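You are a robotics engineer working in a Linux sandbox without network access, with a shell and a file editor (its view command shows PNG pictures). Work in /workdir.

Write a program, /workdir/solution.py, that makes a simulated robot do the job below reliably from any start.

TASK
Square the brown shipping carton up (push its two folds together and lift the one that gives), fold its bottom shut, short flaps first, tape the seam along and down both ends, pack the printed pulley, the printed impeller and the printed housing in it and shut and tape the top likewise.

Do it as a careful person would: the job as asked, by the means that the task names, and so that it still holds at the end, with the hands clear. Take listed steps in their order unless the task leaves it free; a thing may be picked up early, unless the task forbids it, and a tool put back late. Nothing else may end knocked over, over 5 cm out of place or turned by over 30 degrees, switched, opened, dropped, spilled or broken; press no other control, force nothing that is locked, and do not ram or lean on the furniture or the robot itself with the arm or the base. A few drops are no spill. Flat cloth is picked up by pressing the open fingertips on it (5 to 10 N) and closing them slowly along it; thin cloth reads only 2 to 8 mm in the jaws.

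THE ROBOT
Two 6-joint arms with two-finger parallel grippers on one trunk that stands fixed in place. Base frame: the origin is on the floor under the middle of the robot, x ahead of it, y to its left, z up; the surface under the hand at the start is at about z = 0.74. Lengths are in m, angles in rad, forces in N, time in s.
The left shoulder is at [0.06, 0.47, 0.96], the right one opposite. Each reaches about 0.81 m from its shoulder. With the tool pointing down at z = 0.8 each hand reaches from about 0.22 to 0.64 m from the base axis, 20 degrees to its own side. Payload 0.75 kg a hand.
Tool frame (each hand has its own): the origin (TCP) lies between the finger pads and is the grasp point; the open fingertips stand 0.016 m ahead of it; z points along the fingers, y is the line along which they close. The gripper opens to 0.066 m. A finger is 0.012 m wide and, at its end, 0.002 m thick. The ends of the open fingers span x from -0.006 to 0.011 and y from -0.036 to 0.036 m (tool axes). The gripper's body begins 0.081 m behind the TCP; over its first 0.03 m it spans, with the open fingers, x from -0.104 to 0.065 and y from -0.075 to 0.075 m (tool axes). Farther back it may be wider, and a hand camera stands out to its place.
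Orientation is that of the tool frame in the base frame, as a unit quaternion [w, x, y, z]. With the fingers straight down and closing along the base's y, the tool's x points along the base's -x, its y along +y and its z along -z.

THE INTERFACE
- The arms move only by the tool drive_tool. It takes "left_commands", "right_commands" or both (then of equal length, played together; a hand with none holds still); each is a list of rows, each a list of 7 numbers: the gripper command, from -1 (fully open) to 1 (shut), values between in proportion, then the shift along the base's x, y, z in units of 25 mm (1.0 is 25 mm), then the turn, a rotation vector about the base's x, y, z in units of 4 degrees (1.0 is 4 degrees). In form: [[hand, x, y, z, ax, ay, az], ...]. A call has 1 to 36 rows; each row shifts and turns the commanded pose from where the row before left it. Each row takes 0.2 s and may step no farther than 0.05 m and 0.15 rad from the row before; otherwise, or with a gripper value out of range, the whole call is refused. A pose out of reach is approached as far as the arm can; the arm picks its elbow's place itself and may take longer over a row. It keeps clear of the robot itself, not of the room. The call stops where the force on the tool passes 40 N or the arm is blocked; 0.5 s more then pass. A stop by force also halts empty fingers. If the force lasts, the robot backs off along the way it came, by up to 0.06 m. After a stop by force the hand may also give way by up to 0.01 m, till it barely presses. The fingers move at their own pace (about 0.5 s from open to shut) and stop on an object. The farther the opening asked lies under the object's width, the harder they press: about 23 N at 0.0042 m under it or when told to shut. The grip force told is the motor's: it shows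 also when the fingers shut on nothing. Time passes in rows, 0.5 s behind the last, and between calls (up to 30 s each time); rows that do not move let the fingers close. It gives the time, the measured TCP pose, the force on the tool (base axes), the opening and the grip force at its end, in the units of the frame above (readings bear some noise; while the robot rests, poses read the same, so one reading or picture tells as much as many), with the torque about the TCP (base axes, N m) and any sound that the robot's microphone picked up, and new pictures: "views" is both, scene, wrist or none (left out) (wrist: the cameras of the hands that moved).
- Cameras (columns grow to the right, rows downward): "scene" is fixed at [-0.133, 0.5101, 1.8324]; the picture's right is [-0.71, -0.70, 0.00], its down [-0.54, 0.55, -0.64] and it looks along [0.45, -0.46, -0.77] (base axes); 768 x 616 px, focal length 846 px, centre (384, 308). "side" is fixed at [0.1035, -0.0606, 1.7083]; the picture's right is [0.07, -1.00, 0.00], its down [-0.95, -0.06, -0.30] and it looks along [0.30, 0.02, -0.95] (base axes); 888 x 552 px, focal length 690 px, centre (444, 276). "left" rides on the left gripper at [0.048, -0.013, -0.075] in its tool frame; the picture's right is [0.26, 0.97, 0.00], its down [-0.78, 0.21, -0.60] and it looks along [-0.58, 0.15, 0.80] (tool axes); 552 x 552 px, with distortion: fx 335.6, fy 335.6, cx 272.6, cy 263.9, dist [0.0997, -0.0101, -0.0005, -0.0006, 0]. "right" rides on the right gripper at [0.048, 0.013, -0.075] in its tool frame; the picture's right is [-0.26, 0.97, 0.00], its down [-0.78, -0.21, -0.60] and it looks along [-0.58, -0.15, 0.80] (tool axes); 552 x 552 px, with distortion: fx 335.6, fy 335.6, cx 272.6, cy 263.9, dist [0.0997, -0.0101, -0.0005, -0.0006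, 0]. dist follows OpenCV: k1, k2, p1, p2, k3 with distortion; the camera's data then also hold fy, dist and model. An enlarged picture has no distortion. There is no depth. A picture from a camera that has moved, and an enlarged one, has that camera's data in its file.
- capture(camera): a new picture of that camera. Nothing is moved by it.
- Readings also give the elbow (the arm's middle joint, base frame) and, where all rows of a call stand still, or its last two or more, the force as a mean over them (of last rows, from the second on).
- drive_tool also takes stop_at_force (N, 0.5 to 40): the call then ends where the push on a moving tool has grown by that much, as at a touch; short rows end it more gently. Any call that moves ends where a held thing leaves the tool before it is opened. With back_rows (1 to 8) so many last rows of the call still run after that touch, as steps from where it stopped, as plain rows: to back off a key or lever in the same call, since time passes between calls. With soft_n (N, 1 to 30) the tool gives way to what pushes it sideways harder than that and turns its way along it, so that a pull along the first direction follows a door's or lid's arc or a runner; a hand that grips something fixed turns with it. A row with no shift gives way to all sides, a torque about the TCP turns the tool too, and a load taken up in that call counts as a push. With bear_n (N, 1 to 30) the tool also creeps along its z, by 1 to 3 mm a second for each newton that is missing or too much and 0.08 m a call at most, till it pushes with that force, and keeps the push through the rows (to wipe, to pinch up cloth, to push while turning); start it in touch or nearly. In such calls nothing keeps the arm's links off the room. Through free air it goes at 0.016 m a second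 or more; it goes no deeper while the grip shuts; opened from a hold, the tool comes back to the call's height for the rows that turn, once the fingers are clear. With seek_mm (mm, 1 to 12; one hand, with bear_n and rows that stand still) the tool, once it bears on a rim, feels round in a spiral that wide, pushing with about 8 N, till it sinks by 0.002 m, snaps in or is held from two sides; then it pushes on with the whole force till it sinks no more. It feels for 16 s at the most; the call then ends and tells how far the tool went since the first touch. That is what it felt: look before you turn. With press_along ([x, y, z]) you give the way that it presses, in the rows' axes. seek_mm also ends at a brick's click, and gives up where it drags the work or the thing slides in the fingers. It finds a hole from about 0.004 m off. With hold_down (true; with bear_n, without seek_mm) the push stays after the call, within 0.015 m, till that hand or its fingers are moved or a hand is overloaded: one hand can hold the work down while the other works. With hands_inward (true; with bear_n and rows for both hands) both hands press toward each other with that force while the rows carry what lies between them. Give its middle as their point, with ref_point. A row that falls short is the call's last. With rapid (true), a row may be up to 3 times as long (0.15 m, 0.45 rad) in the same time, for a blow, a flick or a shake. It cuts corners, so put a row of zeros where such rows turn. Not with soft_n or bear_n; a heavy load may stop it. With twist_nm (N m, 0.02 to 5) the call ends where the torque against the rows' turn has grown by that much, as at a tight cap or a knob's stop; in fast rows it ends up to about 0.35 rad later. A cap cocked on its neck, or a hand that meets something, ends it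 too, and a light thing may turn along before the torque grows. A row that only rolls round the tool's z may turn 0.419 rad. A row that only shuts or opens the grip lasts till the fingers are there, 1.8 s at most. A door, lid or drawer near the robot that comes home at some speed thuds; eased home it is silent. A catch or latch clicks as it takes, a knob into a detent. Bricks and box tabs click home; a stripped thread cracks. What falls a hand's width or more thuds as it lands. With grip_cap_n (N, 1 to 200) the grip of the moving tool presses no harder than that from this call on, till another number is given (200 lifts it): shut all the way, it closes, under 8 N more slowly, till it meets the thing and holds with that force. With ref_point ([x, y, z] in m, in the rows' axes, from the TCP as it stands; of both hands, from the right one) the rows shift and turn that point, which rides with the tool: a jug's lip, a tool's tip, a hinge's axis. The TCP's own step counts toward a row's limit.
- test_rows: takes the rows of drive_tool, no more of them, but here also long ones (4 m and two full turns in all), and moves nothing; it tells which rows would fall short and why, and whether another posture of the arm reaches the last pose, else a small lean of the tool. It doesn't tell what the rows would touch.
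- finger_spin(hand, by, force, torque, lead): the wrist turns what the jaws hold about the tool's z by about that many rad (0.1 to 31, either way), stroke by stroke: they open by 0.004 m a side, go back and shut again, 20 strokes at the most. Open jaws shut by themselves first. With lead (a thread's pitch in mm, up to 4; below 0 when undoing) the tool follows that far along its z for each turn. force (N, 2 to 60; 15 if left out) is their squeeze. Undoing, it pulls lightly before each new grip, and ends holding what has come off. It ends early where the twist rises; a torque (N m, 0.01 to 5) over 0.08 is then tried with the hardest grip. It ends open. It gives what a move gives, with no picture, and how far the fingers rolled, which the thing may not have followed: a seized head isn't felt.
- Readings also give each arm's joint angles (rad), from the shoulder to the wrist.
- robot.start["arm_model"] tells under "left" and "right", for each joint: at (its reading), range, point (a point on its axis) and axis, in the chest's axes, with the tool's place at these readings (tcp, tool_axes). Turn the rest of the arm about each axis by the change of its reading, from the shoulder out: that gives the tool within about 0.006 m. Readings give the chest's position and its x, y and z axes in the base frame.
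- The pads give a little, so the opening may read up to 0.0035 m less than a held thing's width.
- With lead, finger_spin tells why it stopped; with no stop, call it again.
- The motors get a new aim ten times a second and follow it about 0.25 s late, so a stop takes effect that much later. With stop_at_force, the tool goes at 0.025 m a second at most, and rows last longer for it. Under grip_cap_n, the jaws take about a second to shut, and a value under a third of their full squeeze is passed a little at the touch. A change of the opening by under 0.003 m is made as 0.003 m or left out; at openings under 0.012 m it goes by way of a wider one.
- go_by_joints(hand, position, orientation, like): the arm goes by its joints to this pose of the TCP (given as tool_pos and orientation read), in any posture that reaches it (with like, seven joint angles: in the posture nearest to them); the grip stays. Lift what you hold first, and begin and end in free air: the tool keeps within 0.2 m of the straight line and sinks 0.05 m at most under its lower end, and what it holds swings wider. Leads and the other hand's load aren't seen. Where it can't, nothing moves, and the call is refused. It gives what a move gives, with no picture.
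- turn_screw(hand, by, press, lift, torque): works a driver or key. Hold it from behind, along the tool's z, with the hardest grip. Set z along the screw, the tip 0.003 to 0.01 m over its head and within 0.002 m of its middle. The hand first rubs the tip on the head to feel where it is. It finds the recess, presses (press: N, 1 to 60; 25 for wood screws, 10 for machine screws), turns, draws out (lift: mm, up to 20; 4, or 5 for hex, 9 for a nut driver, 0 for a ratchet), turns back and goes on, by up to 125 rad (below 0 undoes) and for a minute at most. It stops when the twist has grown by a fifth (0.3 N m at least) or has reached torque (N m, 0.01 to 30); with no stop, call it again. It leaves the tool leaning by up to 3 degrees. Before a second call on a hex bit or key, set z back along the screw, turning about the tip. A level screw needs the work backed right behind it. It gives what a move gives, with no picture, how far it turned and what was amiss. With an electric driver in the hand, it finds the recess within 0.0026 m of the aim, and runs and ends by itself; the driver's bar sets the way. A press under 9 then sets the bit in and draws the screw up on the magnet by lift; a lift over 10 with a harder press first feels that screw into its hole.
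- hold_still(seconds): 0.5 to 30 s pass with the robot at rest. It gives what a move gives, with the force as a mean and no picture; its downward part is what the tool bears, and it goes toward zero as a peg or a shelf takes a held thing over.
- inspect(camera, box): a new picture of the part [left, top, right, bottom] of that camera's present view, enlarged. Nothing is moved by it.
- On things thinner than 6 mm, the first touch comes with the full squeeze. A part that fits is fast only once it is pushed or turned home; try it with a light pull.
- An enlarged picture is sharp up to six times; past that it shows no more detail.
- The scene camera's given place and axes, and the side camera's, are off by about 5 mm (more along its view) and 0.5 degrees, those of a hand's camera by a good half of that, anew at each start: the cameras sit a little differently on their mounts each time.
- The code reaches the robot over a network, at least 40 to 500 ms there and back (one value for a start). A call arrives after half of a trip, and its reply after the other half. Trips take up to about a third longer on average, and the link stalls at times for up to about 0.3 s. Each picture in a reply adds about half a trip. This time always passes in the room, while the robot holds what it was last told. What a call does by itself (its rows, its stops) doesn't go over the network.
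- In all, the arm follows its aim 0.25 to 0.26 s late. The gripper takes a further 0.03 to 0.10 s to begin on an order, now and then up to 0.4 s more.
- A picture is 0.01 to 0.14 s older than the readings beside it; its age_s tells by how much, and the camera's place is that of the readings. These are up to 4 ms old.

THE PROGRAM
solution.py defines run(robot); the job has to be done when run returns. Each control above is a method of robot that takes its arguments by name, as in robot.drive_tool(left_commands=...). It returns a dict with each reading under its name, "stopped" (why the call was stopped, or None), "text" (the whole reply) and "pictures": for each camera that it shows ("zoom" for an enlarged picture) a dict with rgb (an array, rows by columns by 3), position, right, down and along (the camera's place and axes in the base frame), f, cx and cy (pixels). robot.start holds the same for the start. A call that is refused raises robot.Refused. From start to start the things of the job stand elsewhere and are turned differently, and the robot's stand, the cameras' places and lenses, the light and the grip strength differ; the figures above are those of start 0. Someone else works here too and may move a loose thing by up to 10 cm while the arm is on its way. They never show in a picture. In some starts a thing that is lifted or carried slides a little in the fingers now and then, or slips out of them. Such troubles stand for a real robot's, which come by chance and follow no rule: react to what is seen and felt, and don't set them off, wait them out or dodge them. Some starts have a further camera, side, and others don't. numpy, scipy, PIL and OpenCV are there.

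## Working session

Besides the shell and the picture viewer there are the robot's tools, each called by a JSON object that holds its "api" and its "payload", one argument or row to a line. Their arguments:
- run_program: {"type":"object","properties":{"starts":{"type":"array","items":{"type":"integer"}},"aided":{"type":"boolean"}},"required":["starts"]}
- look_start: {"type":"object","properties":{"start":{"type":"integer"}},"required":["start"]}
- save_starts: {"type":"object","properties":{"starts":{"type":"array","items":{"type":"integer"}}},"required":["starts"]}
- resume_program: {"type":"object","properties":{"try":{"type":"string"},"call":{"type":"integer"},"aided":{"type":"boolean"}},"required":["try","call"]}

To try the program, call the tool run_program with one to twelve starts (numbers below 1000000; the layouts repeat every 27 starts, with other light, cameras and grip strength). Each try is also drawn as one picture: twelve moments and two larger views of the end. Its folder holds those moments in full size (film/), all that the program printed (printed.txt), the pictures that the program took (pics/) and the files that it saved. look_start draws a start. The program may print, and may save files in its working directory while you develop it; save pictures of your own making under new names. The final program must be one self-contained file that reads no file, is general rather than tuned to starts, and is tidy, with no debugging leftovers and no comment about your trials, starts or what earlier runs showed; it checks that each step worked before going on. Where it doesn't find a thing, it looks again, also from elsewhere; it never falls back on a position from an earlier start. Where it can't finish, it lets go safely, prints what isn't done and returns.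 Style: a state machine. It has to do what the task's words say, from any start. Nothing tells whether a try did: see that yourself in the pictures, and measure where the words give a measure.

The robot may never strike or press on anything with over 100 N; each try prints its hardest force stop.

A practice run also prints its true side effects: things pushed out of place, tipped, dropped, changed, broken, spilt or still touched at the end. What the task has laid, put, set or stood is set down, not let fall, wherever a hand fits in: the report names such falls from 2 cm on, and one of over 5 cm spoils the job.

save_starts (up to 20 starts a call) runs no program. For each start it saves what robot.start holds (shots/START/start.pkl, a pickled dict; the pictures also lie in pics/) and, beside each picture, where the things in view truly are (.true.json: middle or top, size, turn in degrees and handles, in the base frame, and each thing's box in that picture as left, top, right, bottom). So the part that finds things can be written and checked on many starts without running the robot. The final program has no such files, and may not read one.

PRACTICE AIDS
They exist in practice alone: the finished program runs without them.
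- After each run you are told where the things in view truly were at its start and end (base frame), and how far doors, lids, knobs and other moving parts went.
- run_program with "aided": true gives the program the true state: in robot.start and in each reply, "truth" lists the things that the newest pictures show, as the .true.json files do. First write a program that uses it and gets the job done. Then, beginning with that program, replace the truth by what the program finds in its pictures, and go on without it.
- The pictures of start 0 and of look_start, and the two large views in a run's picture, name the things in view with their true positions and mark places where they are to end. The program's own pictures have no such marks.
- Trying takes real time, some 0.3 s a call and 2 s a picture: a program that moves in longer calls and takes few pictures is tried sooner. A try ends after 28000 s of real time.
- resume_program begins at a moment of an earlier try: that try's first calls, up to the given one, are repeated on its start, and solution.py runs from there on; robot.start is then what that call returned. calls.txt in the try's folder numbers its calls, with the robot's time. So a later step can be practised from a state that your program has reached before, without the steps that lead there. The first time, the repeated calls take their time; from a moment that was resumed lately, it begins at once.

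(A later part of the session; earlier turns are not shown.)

```bash
cd /workdir && sed -n 1,470p src/70_job.py
```

```text
# --------------------------------------------------------------------- job

NO_PUSH = {hand: np.zeros(3) for hand in HANDS}
GAPS = {"pulley": (0.02, 0.058), "impeller": (0.02, 0.058), "housing": (0.028, 0.054), "gun": (0.016, 0.028)}
SLOTS = {"pulley": (-0.027, -0.036), "housing": (0.027, -0.032), "impeller": (-0.008, 0.036)}  # along and across
FLOOR = TABLE + 2 * CARD
ROLLER, TEETH, ROLLER_RADIUS = vec(0.142, -0.051, 0.028), vec(0.1295, -0.0255, 0.028), 0.012
AT_WALL = LONG / 2 + CARD + ROLLER_RADIUS  # from the carton's middle to the roller on an end wall
NEAR_LEAN = 56
GUN_WEIGHT, GUN_MIDDLE = 3.5, vec(0.02, -0.005, 0.025)
GRIP_FIRM, GRIP_STIFFNESS = 0.22, 3.7  # beyond this torque the gun turns about the fingers' length, by N m a rad
GUN_ALOFT = Pose(vec(0.4, -0.42, 1.04), axes(-EZ, x=-EY))
SHUT_ANGLE = 63  # long flaps that are let go spring back farther than this
MOST_VISITS = 9


def flap_axes(out, angle):
    """Along a flap from its crease, and the normal of its outer face."""
    c, s = math.cos(rad(angle)), math.sin(rad(angle))
    return EZ * c - out * s, out * c + EZ * s


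def stations(first, last, step):
    return np.linspace(first, last, max(math.ceil(abs(last - first) / step), 1) + 1)


class Job:
    """The state machine. A state is a method that gives the name of the next state, or None to choose anew."""

    def __init__(self, robot):
        self.robot, self.arms = robot, Arms(robot, self.crowding)
        self.fixed = [name for name in robot.start["pictures"] if name not in HANDS]
        self.mounts, self.lookout = {}, {hand: [forward(hand, PARK)] for hand in HANDS}
        self.carton = self.expected = self.ground = self.gun = self.home = self.hold = self.seam = None
        self.edge, self.middle, self.shelf, self.drift = 0.0, 0.39, 0.36, np.zeros(3)
        self.parts, self.held, self.packed, self.visits = {}, {}, set(), Counter()

    def run(self, state="calibrate"):
        while state != "done":
            self.visits[state, len(self.taped)] += 1
            if state != "choose" and self.visits[state, len(self.taped)] > MOST_VISITS or self.visits["trouble"] > 25:
                return self.give_up(state)
            try:
                state = getattr(self, state)() or "choose"
            except (Trouble, self.robot.Refused) as trouble:
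                print("%s: %s" % (state, trouble))
                self.visits["trouble"] += 1
                self.back_off()
                state = "choose" if self.ground else state

    @property
    def taped(self):
        return self.carton.taped if self.carton else ()

    @property
    def end(self):
        """The end of the carton that is to be shut next."""
        return TOP if BOTTOM in self.taped else BOTTOM

    def choose(self):
        """Looks at the carton and picks the step that its state calls for."""
        if "gun" in self.held.values() or self.gun.apart(self.home)[0] > 0.025:
            return "return_gun"
        self.see_carton()
        carton = self.carton
        if TOP in self.taped:
            return "finish"
        if self.in_the_way():
            return "clear"
        if carton.rest in LONG_WALLS and carton.square < 60:
            return "lay" if carton.square < 10 and self.lies_amiss() else "square_up"
        if carton.rest != self.end:
            return "roll"
        if self.stands_amiss():
            return "roll" if min(carton.upper(LONG_WALLS)) > 30 and abs(self.misfit()[0]) < 0.7 else "turn"
        if self.to_pack():
            return "spread" if max(carton.upper(LONG_WALLS)) > -35 else "pack"
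        return "fold_short" if min(carton.upper(SHORT_WALLS)) < 78 else "fold_long"

    def finish(self):
        self.arms.swing({hand: PARK for hand in HANDS})
        print("The carton is packed and taped shut.")
        return "done"

    def give_up(self, state):
        try:
            if self.held.get("right") == "gun":
                self.return_gun()
            for hand in list(self.held):
                self.put_aside(hand)
            self.arms.swing({hand: PARK for hand in HANDS})
        except (Trouble, self.robot.Refused) as trouble:
            print("Letting go: %s" % trouble)
        steps = {"taping the bottom": BOTTOM in self.taped, **{"packing the " + name: name in self.packed for name in PARTS},
                 "taping the top": TOP in self.taped}
        print("Stuck at %s. Not done: %s." % (state, ", ".join(step for step, done in steps.items() if not done)))

    def back_off(self):
        """After trouble: lets go of the carton, notes what is still in the hands and lifts them clear."""
        arms = self.arms
        for hand in sorted(HANDS, key=lambda hand: hand not in self.held):
            if not self.holds(hand):
                self.held.pop(hand, None)
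                arms.load[hand], arms.contact[hand] = (0.0, np.zeros(3)), EZ * TIP
            back = arms.pose(hand) - arms.pose(hand).R[:, 2] * 0.03
            high = back + EZ * np.clip(1.0 - back.p[2], 0, 0.15)
            moves = [lambda: arms.press({hand: np.zeros(3)}),
                     lambda: hand in self.held or arms.set_grip({hand: opening(arms.gap(hand) + 0.015)}, grip_cap_n=200),
                     lambda: arms.move({hand: back}, step=0.015), lambda: arms.move({hand: high}, step=0.025),
                     lambda: arms.anchor(hand, arms.aim[hand])]
            for move in moves:
                try:
                    move()
                except (Trouble, self.robot.Refused):
                    continue

    # ---- looking

    def pictures(self, hands=HANDS, fixed=True):
        names = [*hands, *self.fixed * fixed]
        views = [View(name, self.robot.capture(camera=name)["pictures"][name], self.arms, self.edge) for name in names]
        return [view.correct(self.arms, self.mounts) for view in views]

    def withdraw(self, hands=HANDS, choice=0):
        """The hands go up to where they look at the middle of the table."""
        self.arms.grip.update({hand: OPEN for hand in hands if hand not in self.held})
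        self.arms.swing({hand: self.lookout[hand][choice % len(self.lookout[hand])] for hand in hands})

    def peer(self, hand, target, choice=0, fixed=True):
        """Pictures of a place on the table with the hand's camera over it."""
        poses = [peering(hand, vec(*target[:2], TABLE), azimuth, dip, 0.4) for dip in (69, 55) for azimuth in range(0, 360, 45)]
        poses = [pose for pose in poses if ease(hand, [pose]) > 0.1 and pose.p[1] * SIDE[hand] > 0.05]
        if poses:
            poses.sort(key=lambda pose: np.abs(inverse(hand, pose)[3:] - PARK[3:]).sum())
            self.arms.grip[hand] = OPEN
            self.arms.swing({hand: poses[choice % len(poses)]})
        return self.pictures([hand], fixed)

    def sweep(self, hands=HANDS, choice=0):
        """Pictures of the table from above, half by half."""
        views = []
        for hand in hands:
            for y in (0.1, 0.3, 0.5):
                views += self.peer(hand, vec(0.42, y * SIDE[hand]), choice, False)
            self.withdraw([hand])
        return views + self.pictures(hands)

    def calibrate(self):
        arms, views = self.arms, []
        shift = np.radians([3, -2, 2, 8, -5, 15]) * (self.visits["calibrate", 0] - 1)
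        for k in range(len(SURVEY)):
            arms.swing({"left": SURVEY[k - 3] + shift, "right": SURVEY[k] + shift}, rest=1, views="wrist")
            views += [View(hand, arms.reading["pictures"][hand], arms) for hand in HANDS]
        arms.swing({hand: PARK for hand in HANDS})
        for hand in HANDS:
            arms.anchor(hand, PARK)
        views += self.pictures(())
        calibration = Calibration(views)
        if not calibration.run():
            raise Trouble("the cameras' pictures of the table do not agree")
        self.mounts, self.edge = calibration.mounts, table_edge(views)
        cameras = [view.pose.p for view in views[-len(self.fixed):]]
        for hand in HANDS:
            arms.set_errors(hand, calibration.zero[hand], calibration.stand[hand])
            self.lookout[hand] = lookouts(hand, vec(self.middle, 0, 0.82), cameras)
        return "survey"

    def survey(self):
        """Finds all things and the free room, and settles where the work is done."""
        views = self.pictures(()) + self.sweep(choice=self.visits["survey", 0] - 1)
        self.gun = self.home = find_gun(views)
        self.carton = find_flat_carton(views)
        self.parts = {name: self.gun and self.spot(views, name) for name in PARTS}
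        for name, found in {"tape gun": self.gun, "carton": self.carton, **self.parts}.items():
            if found is None:
                raise Trouble("the %s is not seen" % name)
        self.ground = Ground(views, self.edge, self.solids())
        self.middle = float(np.clip(self.ground.depth - 0.19, 0.375, 0.395))
        self.shelf = max(0.34, self.flat_place()[1] + 0.375)

    def see_carton(self):
        for choice in range(3):
            self.withdraw(choice=3 * choice)
            views = self.pictures()
            carton = find_carton(views, [guess for guess in (self.expected, self.carton) if guess], choice > 0)
            if carton:
                self.carton, self.expected = carton, None
                for name in set(PARTS) - self.packed - set(self.held.values()):
                    was = self.parts[name][0]
                    if is_gone(views, PARTS[name], was):
                        self.parts[name] = self.spot(views, name, around(was.p, 0.13)) or self.parts[name]
                return
        raise Trouble("the carton is not seen")

    def confirm_carton(self):
        """With the hands about to touch it, makes sure that the carton is still where it was seen."""
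        carton = follow_carton(self.pictures(()), self.carton)
        if carton.apart(self.carton) > 0.012:
            self.carton = carton
            raise Trouble("the carton has been moved")

    def solids(self, but=None):
        solids = [] if but == "carton" else list(self.carton.panels())
        solids += [] if but == "gun" else solids_of(GUN, self.gun) + [self.gun @ GUN_FRAME]
        for name in set(PARTS) - self.packed - {but}:
            solids += solids_of(PARTS[name], self.parts[name][0])
        return solids

    def heights(self, but=None):
        return stamp(self.ground.heights, self.solids(but))

    def crowding(self, hand):
        """A measure of how near a pose brings the hand and its load to things, and to the other hand at its pose."""
        heights = self.heights(self.held.get(hand)) if self.ground else BARE
        heights = stamp(heights, self.expected.panels() if self.expected else [])
        body = HAND_BODY
        if self.held.get(hand) == "gun":
            body = np.concatenate([body, self.hold.inverse() @ GUN_FRAME])

        def measure(pose, other):
            points = pose @ body
            room = min(clearance(heights, points), points[:, 2].min() - TABLE, cdist(points, other @ HAND_BODY).min() - 0.025)
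            return max(0.035 - room, 0)

        return measure

    def alone(self, hand, goal):
        """One hand swings to its goal while the other gets out of the way."""
        self.arms.swing({hand: goal, OTHER[hand]: PARK})

    # ---- the parts

    def spot(self, views, name, grid=WORKTOP):
        """Finds a part on the table, away from the tape gun and from all that is no part of the job."""
        gun = solids_of(GUN, self.gun) + [self.gun @ GUN_FRAME]
        return find_part(views, name, stamp(self.ground.heights if self.ground else BARE, gun), grid)

    def holds(self, hand):
        low, high = GAPS.get(self.held.get(hand), (1, 0))
        return low < self.arms.gap(hand) < high

    def check_hold(self, hand):
        if not self.holds(hand):
            raise Trouble("the %s is not in the %s hand" % (self.held[hand], hand))

    def in_the_way(self):
        if self.to_pack():
            names = [name for name in self.to_pack() if not self.packing_grips(name)]
        else:
            names = [name for name in set(PARTS) - self.packed if self.parts[name][0].p[1] < self.shelf - 0.02]
        return list(self.held.values()) or sorted(names, key=lambda name: -self.parts[name][0].p[1])

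    def to_pack(self):
        return [name for name in PARTS if name not in self.packed] if self.end == self.carton.rest == TOP else []

    def packing_grips(self, name):
        return grips("left", *self.parts[name], [70])

    def seek_part(self, name):
        """Looks for a part that is not where it was: in the carton, then all over the table."""
        if self.to_pack() and self.is_inside(name):
            return self.packed.add(name)
        self.withdraw()
        for choice in range(2):
            found = self.spot(self.sweep(choice=choice), name)
            if found:
                self.parts[name] = found
                return None
        raise Trouble("the %s is not seen" % name)

    def pick(self, hand, name, choices):
        """Takes a part by the best of the grips that choices() gives. Gives the part's pose in the hand, or None."""
        arms = self.arms
        arms.grip[hand] = OPEN
        for _ in range(4):
            grip = roomiest(hand, choices(), self.heights(name))
            if grip is None:
                return None
            self.alone(hand, grip + EZ * 0.09)
            arms.move({hand: grip + EZ * 0.05})
            was = self.parts[name][0]
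            found = self.spot(self.pictures([hand]), name, around(was.p, 0.12))
            if found is None:
                arms.move({hand: grip + EZ * 0.12})
                return self.seek_part(name)
            self.parts[name] = found
            if norm(found[0].p - was.p) < 0.015 and (near := sorted(choices(), key=lambda pose: pose.apart(grip)[1])):
                if near[0].apart(grip)[1] < 0.3:
                    return self.close_on(hand, name, near[0])
            arms.move({hand: grip + EZ * 0.09})
        raise Trouble("the %s keeps moving" % name)

    def close_on(self, hand, name, grip):
        arms = self.arms
        arms.move({hand: grip + EZ * 0.035})
        arms.settle([hand])
        arms.move({hand: grip}, step=0.012)
        if arms.miss(hand)[2] > 0.004 and arms.reading[hand + "_ft_force"][2] > 15:
            raise Trouble("the fingers came down on something")
        arms.settle([hand], 0.004, 1)
        self.held[hand] = name
        arms.set_grip({hand: SHUT})
        self.check_hold(hand)
        self.hold = Pose(grip.p - EZ * GRIP_HEIGHT, placed(0, 0, bearing(np.cross(grip.R[:, 1], EZ))).R).inverse() @ grip
        arms.move({hand: grip + EZ * 0.08}, step=0.025)
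        self.check_hold(hand)
        return self.hold

    def release(self, hand, width=0.066):
        self.check_hold(hand)
        self.arms.set_grip({hand: opening(width)})
        return self.held.pop(hand)

    def put_aside(self, hand):
        """Sets the held part down: the left hand out of the carton's way, the right hand in the left's reach."""
        arms, name = self.arms, self.held[hand]
        heights = self.heights(name)
        wish = vec(0.35, self.shelf) if hand == "left" else vec(0.4, 0.1)
        room = cv2.distanceTransform((heights <= TABLE).astype(np.uint8), cv2.DIST_L2, 5) * WORKTOP.cell
        x, y = np.moveaxis(WORKTOP.xy, -1, 0)
        cost = np.linalg.norm(WORKTOP.xy - wish, axis=-1) + 10 * np.maximum(0.062 - room, 0)
        cost[(x < self.edge + 0.045) | (y < (self.shelf if hand == "left" else -0.02))] = math.inf
        for k in np.argsort(cost, axis=None)[:600:3]:
            parts = [placed(x.flat[k], y.flat[k], rad(angle)) for angle in range(0, 360, 15)]
            if name == "housing":
                parts = [part for part in parts if abs(part.R[1, 0]) > 0.9]
            parts = [part for part in parts if grips("left", part, False, [70]) and
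                     ease(hand, [part @ self.hold + EZ * 0.08, part @ self.hold]) > 0.05]
            if parts:
                break
        else:
            raise Trouble("there is no room for the %s" % name)
        put = roomiest(hand, [part @ self.hold for part in parts], heights)
        arms.swing({hand: put + EZ * 0.08})
        arms.move({hand: put + EZ * 0.02})
        arms.move({hand: put + EZ * 0.001}, step=0.008)
        self.release(hand)
        self.parts[name] = put @ self.hold.inverse(), name != "housing"
        arms.move({hand: put + EZ * 0.09}, step=0.03)
        self.parts[name] = self.spot(self.pictures([hand]), name, around(put.p, 0.08)) or self.parts[name]

    def clear(self):
        """Takes the parts out of the way of the carton and the hands."""
        for hand in list(self.held):
            self.put_aside(hand)
        for name in self.in_the_way():
            def choices(hand):
                tries = (grips(hand, *self.parts[name], (90, 80, 70, 60, 50), skew) for skew in (0, 15, 30))
                return next(filter(None, tries), [])

            hand = "left" if choices("left") else "right"
            if self.pick(hand, name, lambda: choices(hand)) is None:
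                break
            self.put_aside(hand)
            if hand == "right":
                break

    def is_inside(self, name):
        """Looks down into the carton for a part."""
        self.arms.grip["left"] = OPEN
        for azimuth in (-90, -45):
            self.arms.swing({"left": peering("left", level(self.carton.pose.p) + EZ * FLOOR, azimuth, 74, 0.36)})
            if find_part(self.pictures(["left"], False), name, BARE, around(self.carton.pose.p, 0.07), FLOOR):
                return True
        return False

    def pack(self):
        """Lowers one part into the carton, the hand leaning so that its body passes between the flaps."""
        arms, name = self.arms, self.to_pack()[0]
        if self.pick("left", name, lambda: self.packing_grips(name)) is None:
            return
        along, across = SLOTS[name]
        _, left = self.carton.hinge(self.carton.facing(LONG_WALLS)["left"])
        middle = Pose(level(self.carton.pose.p) + left * across + EZ * (FLOOR + GRIP_HEIGHT + 0.003),
                      leaning(left * np.sign(across), 70))
        slot = middle + np.cross(left, EZ) * along
        arms.shift({"left": EZ * 0.13})
        arms.swing({"left": middle + EZ * 0.21})
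        self.confirm_carton()
        arms.move({"left": middle + EZ * 0.11}, step=0.03)
        arms.settle(["left"])
        arms.follow({"left": [middle + EZ * 0.055, slot + EZ * 0.04, slot]}, step=0.012)
        if arms.miss("left")[2] > 0.01:
            raise Trouble("the %s does not go down into the carton" % name)
        self.release("left", arms.gap("left") + 0.01)
        arms.follow({"left": [slot + EZ * 0.04, middle + EZ * 0.055, middle + EZ * 0.21]}, step=0.025)
        if not self.is_inside(name):
            raise Trouble("the %s is not seen in the carton" % name)
        self.packed.add(name)

    # ---- erecting the carton

    def flat_place(self):
        """Where the flat carton's middle has to lie for the right hand to find room beside the tape gun."""
        gun = max(solid[:, 1].max() for solid in solids_of(GUN, self.gun))
        return vec(self.middle, max(-0.1, gun + 0.14 + (LONG + WIDE) / 2), 0)

    def lies_amiss(self):
        return norm(level(self.carton.pose.p) - self.flat_place()) > 0.025 or abs(wrap(self.carton.yaw - math.pi / 2)) > 0.14

    def lay(self):
        """Slides the flat carton under the fingertips until its folds face the hands."""
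        arms, carton = self.arms, self.carton
        centre = level(carton.pose.p) + EZ * (TABLE + 0.018)
        angle, shift = np.clip(wrap(math.pi / 2 - carton.yaw), -0.8, 0.8), self.flat_place() - level(centre)

        def easiest(hand, offset, angle, shift):
            point = centre + heading(carton.yaw) * offset
            tools = [tip_at(point, leaning(heading(rad(azimuth)), dip))
                     for azimuth in -SIDE[hand] * np.arange(0, 121, 15) for dip in (80, 67, 54)]
            paths = [[tool.about(centre, EZ * angle * t) + shift * t for t in np.linspace(0, 1, 9)] for tool in tools]
            return max(paths, key=lambda path: min(ease(hand, [path[0] + EZ * 0.06] + path), 0.2) - 0.02 * SIDE[hand] * path[0].R[1, 2])

        def plans():
            yield {hand: easiest(hand, 0.11 * SIDE[hand], angle, shift) for hand in HANDS}
            room = self.ground.depth - 0.02 - carton.panels()[..., 0].max()
            for share, hand in itertools.product((1, 0.6, 0.3), HANDS):
                yield {hand: easiest(hand, 0, 0, np.minimum(shift, (room, 1, 1)) * share)}

        paths = next((plan for plan in plans() if min(map(ease, plan, plan.values())) > 0.1), None)
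        if paths is None:
            raise Trouble("the flat carton is out of reach")
        arms.swing({hand: paths[hand][0] + EZ * 0.06 if hand in paths else PARK for hand in HANDS})
        self.confirm_carton()
        arms.move({hand: path[0] + EZ * 0.015 for hand, path in paths.items()})
        arms.move({hand: path[0] for hand, path in paths.items()}, step=0.006)
        felt = arms.bear_down({hand: 6 + 4 / len(paths) for hand in paths})
        self.expected, *_ = (carton.moved(path[-1] @ path[0].inverse()) for path in paths.values())
        arms.follow({hand: [pose + felt[hand] for pose in path] for hand, path in paths.items()}, step=0.015, twist=0.06)
        arms.press({hand: np.zeros(3) for hand in paths})
        arms.shift({hand: EZ * 0.07 for hand in paths}, step=0.025)

    def square_up(self):
        """Pushes the two folds together, lifts the right one, and folds the walls past square so that they stay."""
        arms, carton = self.arms, self.carton
        way = heading(carton.yaw)
        foot = level(carton.panels()[3 * WALLS.index(carton.rest)].mean(0)) - way * LONG / 2 + EZ * TABLE
        squeeze = 16 + 2 * min(self.visits["square_up", 0] - 1, 3)

        def folds(angle, gap=0.0):
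            lean, lift = rad(min(angle, 82)), rad(max(angle - 82, 0))
            return (foot + way * (LONG * math.cos(lift) + CARD + gap) + EZ * (0.0013 + LONG * math.sin(lift)),
                    foot - way * ((WIDE + 0.003) * math.cos(lean) + gap) + EZ * (0.0018 + (WIDE + 0.003) * math.sin(lean)))

        def tools(angle, gap=0.0, rise=0.0):
            left, right = folds(angle, gap)
            thin = axes(slanted(-way, np.interp(angle, [82, 100], [47, 20])), x=-EX)
            broad = leaning(way, np.interp(angle, [15, 85, 135], [55, 40, 25]))
            return {"left": tip_at(left + felt["left"] + EZ * rise, thin),
                    "right": tip_at(right + felt["right"] + EZ * rise, broad, (-0.006, 0, 0))}

        def fold(first, last, force, step=4):
            across = unit(np.subtract(*folds(last))) * force
            arms.follow({hand: [tools(angle)[hand] for angle in stations(first, last, step)[1:]] for hand in HANDS},
                        push={"left": -across if last > 82 else -way * min(force, 9) - EZ * 12, "right": across})

        start, felt = 2 if carton.square < 10 else carton.square, {hand: np.zeros(3) for hand in HANDS}
        arms.swing(tools(start, 0.012, 0.08))
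        self.confirm_carton()
        arms.set_grip({"left": SHUT})
        arms.move(tools(start, 0.012, 0.012), step=0.025)
        arms.settle(HANDS)
        arms.move(tools(start, 0.012), step=0.004)
        grounded = HANDS if start == 2 else ["left"]
        felt.update(arms.bear_down({hand: 10 for hand in grounded}))
        arms.move(tools(start, 0.012, 0.0015), push=NO_PUSH)
        arms.move(tools(start, -0.003, 0.0015), step=0.004)
        arms.move({**tools(start, -0.003), "right": tools(start)["right"]},
                  push={"left": -EZ * 14, "right": -EZ * 6 * (start == 2)})
        if start == 2:
```

```bash
cd /workdir && sed -n 470,897p src/70_job.py
```

```text
        if start == 2:
            arms.press({"left": -way * 9 - EZ * 14, "right": way * squeeze - EZ * 8})
            if arms.miss("left")[2] > 0.003:
                raise Trouble("the left fingertips ride up on the fold")
            fold(2, 14, squeeze, 2)
        fold(max(start, 14), max(start, 35), 9)
        if abs((arms.miss("right") - arms.miss("left")) @ way) > 0.02:
            raise Trouble("the right fold did not come up")
        self.expected = carton.but(place=foot + way * LONG / 2, square=85)
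        for first, last, force in ((max(start, 35), 80, 6), (80, 96, 7), (96, 112, 7), (112, 135, 8), (135, 110, 4), (110, 84, 1)):
            fold(first, last, force)
        arms.press(NO_PUSH)
        arms.move(tools(82, 0.03, 0.03), step=0.015)
        arms.shift({hand: EZ * 0.1 + way * 0.03 * SIDE[hand] for hand in HANDS})

    def roll(self):
        """Takes the carton between both hands and rolls it until the end to be shut is up, and sets it in place."""
        arms, carton = self.arms, self.carton
        up = carton.pose.R[:, 2] * self.end
        normals = {wall: carton.pose.R @ carton.wall(wall)[2] for wall in WALLS}
        wall = max(WALLS, key=lambda wall: normals[wall][1])
        left, half = unit(level(normals[wall])), (WIDE if wall in LONG_WALLS else LONG) / 2 + CARD
        if left[1] < 0.75:
            raise Trouble("no wall of the carton faces the hands")
        over = up[2] < -0.5
        angle = -math.pi if over else math.copysign(math.pi / 2, -up[0]) * (carton.rest != self.end)
        start = placed(*carton.pose.p[:2], bearing(left) - math.pi / 2, carton.pose.p[2] + (-0.015 if over else 0.005))
        high = placed(self.middle, 0, 0, TABLE + 0.185)
        rolled = [Pose(high.p, turn(EY * t)) for t in stations(0, angle, 0.5)]
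        motion = rolled[-1] @ start.inverse()
        motion += self.stance(carton.moved(motion))[1] - level(high.p)
        turned = carton.moved(motion)
        end = motion @ start + (turned.pose.p - motion @ carton.pose.p) - EZ * 0.002

        def tools(frame, gap=0.0, dip=10):
            dip *= abs(frame.R[2, 2])
            return {hand: tip_at(frame @ (EY * SIDE[hand] * (half + gap)),
                                 axes(slanted(-SIDE[hand] * frame.R[:, 1], dip), x=frame.R[:, 2] * (1 if over else -1)))
                    for hand in HANDS}

        arms.swing(tools(start + EZ * 0.13, 0.05))
        arms.move(tools(start, 0.025))
        self.confirm_carton()
        arms.move(tools(start), step=0.008)
        arms.press({hand: -left * 9 * SIDE[hand] for hand in HANDS})
        self.expected = turned
        arms.move(tools(start + EZ * 0.05, dip=4), step=0.02)
        arms.move(tools(high, dip=0), step=0.02, push={hand: -EY * 9 * SIDE[hand] for hand in HANDS})
        arms.follow({hand: [tools(frame, dip=0)[hand] for frame in rolled] for hand in HANDS}, twist=0.1)
        arms.move(tools(end + EZ * 0.025), step=0.02)
        arms.move(tools(end), step=0.008)
        arms.press(NO_PUSH)
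        arms.move(tools(end, 0.03), step=0.015)
        arms.move(tools(end + EZ * 0.14, 0.06, 20))

    def stance(self, carton):
        """The walls that have to face the hands for the next step, and the carton's place for it."""
        if self.end == TOP and len(self.packed) < len(PARTS):
            return LONG_WALLS, vec(self.middle, 0.07, 0)
        if min(carton.upper(SHORT_WALLS)) < 78:
            return SHORT_WALLS, vec(self.middle, 0, 0)
        return LONG_WALLS, vec(0.39 if self.end == TOP else np.clip(self.edge + 0.08, 0.365, 0.38), -0.045, 0)

    def misfit(self):
        """The turn and the shift that would bring the carton into that stance."""
        walls, place = self.stance(self.carton)
        angle = wrap((math.pi / 2 if walls == SHORT_WALLS else 0) - self.carton.yaw, math.pi)
        return angle, place - level(self.carton.pose.p)

    def stands_amiss(self):
        angle, shift = self.misfit()
        return abs(angle) > 0.14 or abs(shift[0]) > 0.018 or abs(shift[1]) > (0.035 if self.stance(self.carton)[1][1] >= 0 else 0.02)

    def turn(self):
        """Takes the carton by an open flap and slides it round."""
        arms, carton = self.arms, self.carton
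        least, shift = self.misfit()
        heights, options = self.heights("carton"), []
        walls = [wall for wall in WALLS if abs(carton.flaps[wall, carton.rest]) < 70]
        angles = [least, least - math.copysign(math.pi, least)] if abs(least) > 1.2 else [least]
        for wall, angle, hand, tilt, flip in itertools.product(walls, angles, HANDS, (0, -0.5, 0.5), (1, -1)):
            root, out = carton.hinge(wall)
            flap = carton.flaps[wall, carton.rest]
            along, normal = flap_axes(out, flap)
            grip = Pose(root + along * 0.06, axes(turn(normal * tilt) @ -along, y=normal * flip))
            upright = np.cross(out, EZ) * rad(max(-15 - flap, 0))  # a spread flap is raised on the way
            path = [grip.about(root, upright * min(4 * t, 1)).about(carton.pose.p, EZ * angle * t) + shift * t
                    for t in np.linspace(0, 1, 13)]
            path = [path[0] - path[0].R[:, 2] * 0.06, *path, path[-1] - path[-1].R[:, 2] * 0.06]
            if (margin := ease(hand, path)) > 0.02:
                room = min(clearance(heights, pose @ HAND_BODY) for pose in path[1::4])
                options.append((min(margin, 0.3) + 10 * min(room, 0.04) - abs(flap) / 300 - 0.1 * abs(tilt), hand, angle, path))
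        if not options:
            raise Trouble("no flap is within reach")
        _, hand, angle, path = max(options, key=lambda option: option[0])
        self.alone(hand, above(hand, path[0], 0.04))
        self.confirm_carton()
        arms.grip[hand] = opening(0.04)
        arms.move({hand: path[0]})
        arms.move({hand: path[1]}, step=0.02)
        arms.set_grip({hand: SHUT})
        self.expected = carton.but(place=carton.pose.p + shift, yaw=carton.yaw + angle)
        arms.follow({hand: path[1:-1]}, step=0.02, twist=0.09)
        arms.set_grip({hand: OPEN})
        arms.move({hand: path[-1]}, step=0.025)

    # ---- the flaps

    def flaps(self, walls):
        """For each hand the flap on its side: the middle of its crease, its wall's outward normal and its angle."""
        return {hand: (*self.carton.hinge(wall), self.carton.flaps[wall, self.carton.rest])
                for hand, wall in self.carton.facing(walls).items()}

    def reach(self, steps, gap, rise, grips):
        """Brings the fingers in from a gap away; steps(gap) gives a pose and a push for each hand."""
        def tools(gap):
            return {hand: pose for hand, (pose, _) in steps(gap).items()}

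        arms, hover = self.arms, {hand: pose + EZ * rise for hand, pose in tools(gap).items()}
        arms.swing({hand: above(hand, pose, 0.11 - rise) for hand, pose in hover.items()})
        self.confirm_carton()
        arms.move(hover)
        arms.grip.update(grips)
        arms.move(tools(0.013))
        arms.settle(HANDS)
        arms.move(tools(0), step=0.006)

    def bend(self, steps, first, last):
        """Leads the hands through flap angles; steps(angle) gives a pose and a push for each hand."""
        rows = [steps(angle) for angle in stations(first, last, 5)]
        self.arms.follow({hand: [row[hand][0] for row in rows] for hand in HANDS},
                         pushes={hand: [row[hand][1] for row in rows] for hand in HANDS})
        if max(norm(self.arms.miss(hand)) for hand in HANDS) > 0.025:
            raise Trouble("a flap does not follow the fingers")

    def fold_short(self):
        """Folds both short flaps far into the carton with one finger each, so that they spring back to level."""
        def touch(hand, angle, gap, torque):
            root, out, _ = flaps[hand]
            lever, (along, normal) = np.interp(angle, [50, 90, 150], [0.062, 0.05, 0.046]), flap_axes(out, angle)
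            R = axes(slanted(-out, np.interp(angle, [0, 60, 120, 155], [55, 69, 69, 80])), x=-np.cross(out, EZ) * SIDE[hand])
            pose = tip_at(root + along * lever + normal * (CARD / 2 + gap), R, (0, -0.034 * np.sign(R[:, 1] @ out), 0))
            return pose, -normal * torque / lever * np.interp(angle, [0, 50], [0.5, 1])

        def folding(angle, gap=0.0):
            return {hand: touch(hand, max(angle, flaps[hand][2]), gap, 0.33) for hand in HANDS}

        flaps = self.flaps(SHORT_WALLS)
        first = min(angle for *_, angle in flaps.values())
        self.reach(lambda gap: folding(first, gap), 0.05, 0.04, {hand: OPEN for hand in HANDS})
        self.expected = self.carton.but(flaps={(wall, self.carton.rest): 90 for wall in SHORT_WALLS})
        self.bend(folding, first, 100)
        self.bend(folding, 100, 153)
        self.bend(lambda angle: {hand: touch(hand, angle, 0, 0) for hand in HANDS}, 148, 75)
        self.arms.shift({hand: EZ * 0.1 + EY * 0.04 * SIDE[hand] for hand in HANDS})

    def spread(self):
        """Bends the long flaps outward, so that a hand fits between them."""
        def touch(hand, angle, gap, torque):
            root, out, _ = flaps[hand]
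            along, normal = flap_axes(out, angle)
            R = axes(slanted(-out, np.interp(-angle, [0, 90], [86, 65])), x=-np.cross(out, EZ) * SIDE[hand])
            pose = tip_at(root + along * 0.058 - normal * (CARD / 2 + gap), R, (0, -0.033 * np.sign(R[:, 1] @ out), 0))
            return pose, normal * torque / 0.058 * np.interp(-angle, [0, 50], [0.5, 1])

        def spreading(angle, gap=0.0):
            return {hand: touch(hand, min(angle, flaps[hand][2]), gap, 0.33) for hand in HANDS}

        flaps = self.flaps(LONG_WALLS)
        first = max(angle for *_, angle in flaps.values())
        self.reach(lambda gap: spreading(first, gap), 0.013, 0.06, {hand: OPEN for hand in HANDS})
        self.expected = self.carton.but(flaps={(wall, TOP): -47 for wall in LONG_WALLS})
        self.bend(spreading, first, -90)
        self.bend(lambda angle: {hand: touch(hand, angle, 0.004, 0) for hand in HANDS}, -88, -40)
        self.arms.shift({hand: EZ * 0.1 for hand in HANDS})

    def fold_long(self):
        """Folds the right flap shut while the left hand backs the wall, then the left flap while the right hand sits
        astride the rim. The left hand's fingers end astride the seam, where they hold both flaps."""
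        def touch(hand, angle, gap=0.0):
            root, out, rest = flaps[hand]
            ahead, (along, normal) = np.cross(out, EZ) * SIDE[hand], flap_axes(out, angle)
            if hand == "right":
                R = axes(slanted(-out, np.interp(angle, [-47, 0, 60, 90], [10, 45, 57, 50])), x=-ahead)
                lever, aside, corner = 0.051, 0.015, (0, 0.034, 0)
            else:
                first, last = axes(slanted(-out, 50 + min(angle, 0)), x=-ahead), leaning(turn(-EZ * rad(10)) @ ahead, 55)
                R = Pose(root, first).toward(Pose(root, last), np.interp(angle, [10, 80], [0, 1])).R
                lever, aside = 0.058, -np.interp(angle, [10, 40], [0.02, 0.03])
                corner = (np.interp(angle, [10, 40], [0, 0.006]), 0.019, 0)
            pose = tip_at(root + along * lever + ahead * aside + normal * (CARD / 2 + gap), R, corner)
            return pose, -normal * np.interp(angle - min(rest, 30), [0, 55], [0.09, 0.39]) / lever

        def right_flap(angle, gap=0.0):
            (root, out, rest), (pose, push) = flaps["left"], touch("right", angle, gap)
            wall = root + np.cross(out, EZ) * 0.015 - EZ * 0.012 + out * (CARD / 2 + 1.6 * gap)
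            return {"right": (pose, push), "left": (tip_at(wall, touch("left", min(rest, -20))[0].R), -level(push))}

        def left_flap(angle):
            pose, push = touch("left", angle)
            return {"left": (pose, push), "right": (touch("right", 90)[0], -0.7 * level(push) - EZ * 10)}

        arms, carton, flaps = self.arms, self.carton, self.flaps(LONG_WALLS)
        self.reach(lambda gap: right_flap(flaps["right"][2], gap), 0.05, 0.03, {"left": SHUT, "right": OPEN})
        self.bend(right_flap, flaps["right"][2], 90)
        arms.press({"left": np.zeros(3), "right": -EZ * 10})
        arms.shift({"left": flaps["left"][1] * 0.05})
        for gap, grip in ((0.05, SHUT), (0.013, opening(0.036)), (0, opening(0.036))):
            arms.grip["left"] = grip
            arms.move({"left": touch("left", flaps["left"][2], gap)[0]}, step=0.008 + gap / 2)
        self.bend(left_flap, flaps["left"][2], 90)
        arms.press({"left": -EZ * 16, "right": np.zeros(3)})
        arms.shift({"right": vec(0, -0.08, 0.06)})
        arms.grip["right"] = OPEN
        arms.swing({"right": peering("right", carton.pose.p, 90, 40, 0.45)})
        shut = carton.but(square=90, flaps={(wall, carton.rest): 90 for wall in WALLS})
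        seen = fit_carton(self.pictures(["right"]), shut, LONG_WALLS)[1]
        self.carton = self.expected = seen
        if min(seen.upper(LONG_WALLS)) < SHUT_ANGLE:
            raise Trouble("the long flaps are not held shut")
        return "take_gun"

    # ---- the tape

    @staticmethod
    def gun_arc(gun, shares):
        """The hand lifts the handle and tips forward while the roller stays on the table: the gun swings in the fingers."""
        grip = gun @ gun_hold(90, -0.048, 0.025)
        return [grip.about(grip.p, gun.R @ -EY * rad(16 * t)) + gun.R @ vec(1 - math.cos(0.6 * t), 0, math.sin(0.6 * t)) * 0.2
                for t in shares]

    def within_wrist(self, gun):
        """The gun's pose, turned about the grip just so far that the wrist can follow."""
        for angle in sorted(range(-16, 17), key=abs):
            turned = gun.about(gun @ gun_hold(90).p, EZ * rad(angle))
            path = self.gun_arc(turned, (0, 0.5, 1))
            if ease("right", [path[0] + EZ * 0.07, *path, path[-1] + EZ * 0.05]) > 0.06:
                return turned
        raise Trouble("the tape gun is out of reach")

    def grip_gun(self):
        """Looks for the gun, and shuts the fingers on its handle with the hand's camera toward the roll."""
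        arms = self.arms
        for choice in range(4):
            views = self.peer("right", self.gun.p, choice) if choice < 3 else self.sweep(["right"])
            found = find_gun(views, around(self.gun.p, 0.18) if choice < 2 else WORKTOP)
            if found is None:
                continue
            self.gun, gun = found, self.within_wrist(found)
            grip, = self.gun_arc(gun, [0])
            arms.descend({"right": grip + EZ * 0.07}, 0.06)
            if handle_is_at(self.pictures(["right"]), found):
                break
            arms.rise(["right"], 0.06)
        else:
            raise Trouble("the tape gun is not seen")
        arms.grip["right"] = opening(0.05)
        arms.move({"right": grip + EZ * 0.04})
        arms.settle(["right"])
        arms.move({"right": grip}, step=0.015)
        self.held["right"] = "gun"
        arms.set_grip({"right": SHUT})
        self.check_hold("right")
        return gun

    def lift_gun(self):
        arms, gun = self.arms, self.grip_gun()
        arms.load["right"], self.hold = (GUN_WEIGHT, SEATED.inverse() @ GUN_MIDDLE), SEATED
        arms.follow({"right": self.gun_arc(gun, np.linspace(0.2, 1, 5))}, step=0.016, grip_cap_n=11)
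        arms.shift({"right": EZ * 0.05}, step=0.02, rest=3, grip_cap_n=200)
        self.check_hold("right")

    def see_hold(self):
        """Measures how the gun sits in the hand."""
        arms = self.arms
        self.check_hold("right")
        self.hold = SEATED
        arms.load["right"] = GUN_WEIGHT, self.hold.inverse() @ GUN_MIDDLE
        arms.contact["right"] = self.hold.inverse() @ ROLLER

    def gun_tool(self, along, up, lean, push=(0, 0, 0), aside=0.0):
        """The hand's pose for the roller so far along the seam and above it, while the roller pushes with that force.

        The gun leans toward the robot by so many degrees, or by more where the arm is too short.
        """
        for extra in range(0, 21, 2):
            R = turn(-EY * rad(lean + extra)) @ np.column_stack([-EZ, EX, -EY])
            torque = np.cross(R @ (ROLLER - self.hold.p), push) + np.cross(R @ (GUN_MIDDLE - self.hold.p), EZ * GUN_WEIGHT)
            twist = (torque[1] - np.clip(torque[1], -GRIP_FIRM, GRIP_FIRM)) / GRIP_STIFFNESS
            gun = Pose(vec(along, aside, up) + self.drift - R @ ROLLER, R)
            pose = self.seam @ gun @ self.hold @ Pose(np.zeros(3), turn(EZ * twist))
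            if ease("right", [pose]) > -0.02:
                return pose
        raise Trouble("the seam is out of reach")

    def take_gun(self):
        arms = self.arms
        left_at = self.gun
        self.lift_gun()
        if self.gun.apart(left_at)[0] > 0.02:  # someone has given it a new place
            self.home = self.gun
        top = self.carton.pose.p[2] + CREASE["front"] + CARD / 2
        self.seam, self.drift = placed(*self.carton.pose.p[:2], wrap(self.carton.yaw, math.pi), top), np.zeros(3)
        arms.swing({"right": GUN_ALOFT})
        arms.swing({"right": self.gun_tool(0.09, 0.03, 17, aside=-0.22)})
        self.see_hold()
        arms.follow({"right": [self.gun_tool(0.135, 0.025, 26, aside=aside) for aside in (-0.12, 0)] +
                     [self.gun_tool(AT_WALL + 0.018, -0.02, 22)]})
        return "tape_far_wall"

    def lead_roller(self, points, step=0.012):
        """Leads the roller through points (along, up, lean, push along, push up), and counts the rips of the tape.

        The left hand pushes against it, and tells how the carton moves. Where the roller bears down, its aim follows
        the carton's give; where it does not push, its aim is put right.
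        """
        arms, pushes = self.arms, [vec(point[3], 0, point[4]) for point in points]
        holding, down = arms.pose("left").p, arms.push["left"] * EZ
        arms.follow({"right": [self.gun_tool(*point[:3], push) for point, push in zip(points, pushes)], "left": [arms.goal("left")]},
                    pushes={"right": [self.seam.R @ push for push in pushes],
                            "left": [down - 0.6 * self.seam.R @ level(push) for push in pushes]}, step=step, twist=0.08)
        self.check_hold("right")
        self.seam += level(arms.pose("left").p - holding)
        off = (arms.pose("right") @ arms.contact["right"] - arms.goal("right") @ arms.contact["right"]) @ self.seam.R
        free = np.abs(pushes[-1]) < 2
        self.drift = np.clip(np.where(free, 0.4 * self.drift - 0.6 * off, (self.drift + 0.6 * off) * EZ), -0.015, 0.015)
        return arms.heard("rip")

    def tape_wall(self, side, strokes):
        """Rolls over an end wall in the strokes that strokes(reach) gives, until each draws enough tape.

        A stroke is its first and last height and lean, and the number of rips that it has to make.
        """
        wall, clear, asides = side * AT_WALL, side * (AT_WALL + 0.012), itertools.cycle((0.01, -0.02, 0.03, -0.02))
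        for push, reach in ((3.7, 0), (3.7, 0.004), (4.3, 0.004), (4.3, 0.008), (5, 0.008)):
            rips, enough = [], True
            for first, last, least in strokes(reach):
                points = np.linspace(first, last, len(stations(first[0], last[0], 0.008)))
                self.lead_roller([(clear, *first, 0, 0)])
                rips.append(sum(self.lead_roller([(wall, *point, -push * side, 0)], 0.007) for point in points))
                enough &= rips[-1] >= least
                self.lead_roller([(wall, *last, 0, 0), (clear, *last, 0, 0)])
            if enough:
                return
            if not any(rips):
                self.seam += self.seam.R @ EY * next(asides)
        raise Trouble("the tape does not take on the end wall")

    def tape_far_wall(self):
        self.tape_wall(1, lambda reach: [((-0.037 - reach, 9), (0.001 + reach, 15), 3)])
        self.lead_roller([(AT_WALL + 0.01, 0.026, 24, 0, 0)])
        return "tape_seam"

    def tape_seam(self):
        """Rolls toward the robot; once the first length holds the flaps, the left hand moves over to the rim."""
        self.lead_roller([(0.099, 0.026, 18, 0, 0)])
        rips = self.lead_roller([(0.098, ROLLER_RADIUS, 16, 0, -force) for force in (0, 7)], 0.007)
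        for along in np.linspace(0.098, -0.098, 16):
            if self.drift[2] < -0.01:
                raise Trouble("the roller has left the top of the carton")
            if 0.04 < along < 0.05:
                self.hold_rim()
            rips += self.lead_roller([(along, ROLLER_RADIUS, np.interp(along, [0.06, 0.1], [8, 16]), -1.5, -7)])
        if rips < 7:
            raise Trouble("the tape does not take on the seam")
        self.lead_roller([(-0.098, ROLLER_RADIUS, 10, 0, 0)])
        self.drift = np.zeros(3)
        self.lead_roller([(-0.103, 0.024, 10, 0, 0), (-AT_WALL - 0.018, 0.022, 30, 0, 0)])
        return "tape_near_wall"

    def hold_rim(self):
        arms = self.arms
        rim = self.seam @ tip_at(vec(0, 0.062, 0.001), leaning(-EY, 45), (0.006, 0, 0))
        arms.press({"left": np.zeros(3)})
        arms.shift({"left": vec(-0.01, 0.02, 0.03)})
        arms.grip["left"] = OPEN
        arms.move({"left": rim + vec(0, 0.01, 0.025)})
        arms.move({"left": rim}, step=0.012)
        arms.bear_down({"left": 20})

    def tape_near_wall(self):
        """At this lean the gun hangs lower and more to the right than the joints tell."""
        self.seam += self.seam.R @ EY * 0.007
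        self.tape_wall(-1, lambda reach: [((-0.02, NEAR_LEAN), (-0.002 + reach / 2, NEAR_LEAN), 1),
                                          ((-0.016, NEAR_LEAN), (-0.036 - reach, NEAR_LEAN), 2)])
        return "cut"

    def cut(self):
        """Tilts the gun until its teeth part the tape."""
        arms = self.arms
        for lean, push in zip(range(48, 19, -4), np.linspace(3, 6, 8)):
            teeth = (TEETH - ROLLER) @ vec(math.sin(rad(lean)), math.cos(rad(lean)), 0)
            self.lead_roller([(-AT_WALL - max(teeth - ROLLER_RADIUS, 0), -0.036, lean, push, 0)])
            if arms.heard("snap"):
                break
        else:
            raise Trouble("the tape does not part")
        self.expected = self.carton.but(taped=self.taped + (self.end,))
        arms.press({"right": np.zeros(3)})
        arms.shift({"right": self.seam.R @ vec(-0.02, 0, 0.01)}, step=0.01)
        arms.shift({"right": EZ * 0.09}, step=0.025)
        arms.press({"left": np.zeros(3)})
        arms.shift({"left": vec(0, 0.04, 0.08)})
        self.withdraw(["left"])
        arms.shift({"right": vec(0.08, -0.15, 0)})
        return "return_gun"

    def return_gun(self):
        """Lays the gun back where it lay: roller first, then the handle swings down."""
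        arms = self.arms
        if "right" not in self.held:
            self.lift_gun()
        self.check_hold("right")
        home = self.within_wrist(self.home)
        path = self.gun_arc(home, np.linspace(0.96, 0, 6))
        if arms.goal("right").p[1] > -0.33:
            arms.swing({"right": GUN_ALOFT})
        arms.descend({"right": path[0] + EZ * 0.015}, 0.075, step=0.02)
        arms.load["right"] = 1.5, np.zeros(3)
        arms.follow({"right": path}, step=0.012)
        arms.load["right"], arms.contact["right"] = (0.0, np.zeros(3)), EZ * TIP
        self.release("right", 0.05)
        arms.rise(["right"], 0.12)
        self.gun = find_gun(self.peer("right", home.p), around(home.p, 0.15)) or home


def run(robot):
    Job(robot).run()
```

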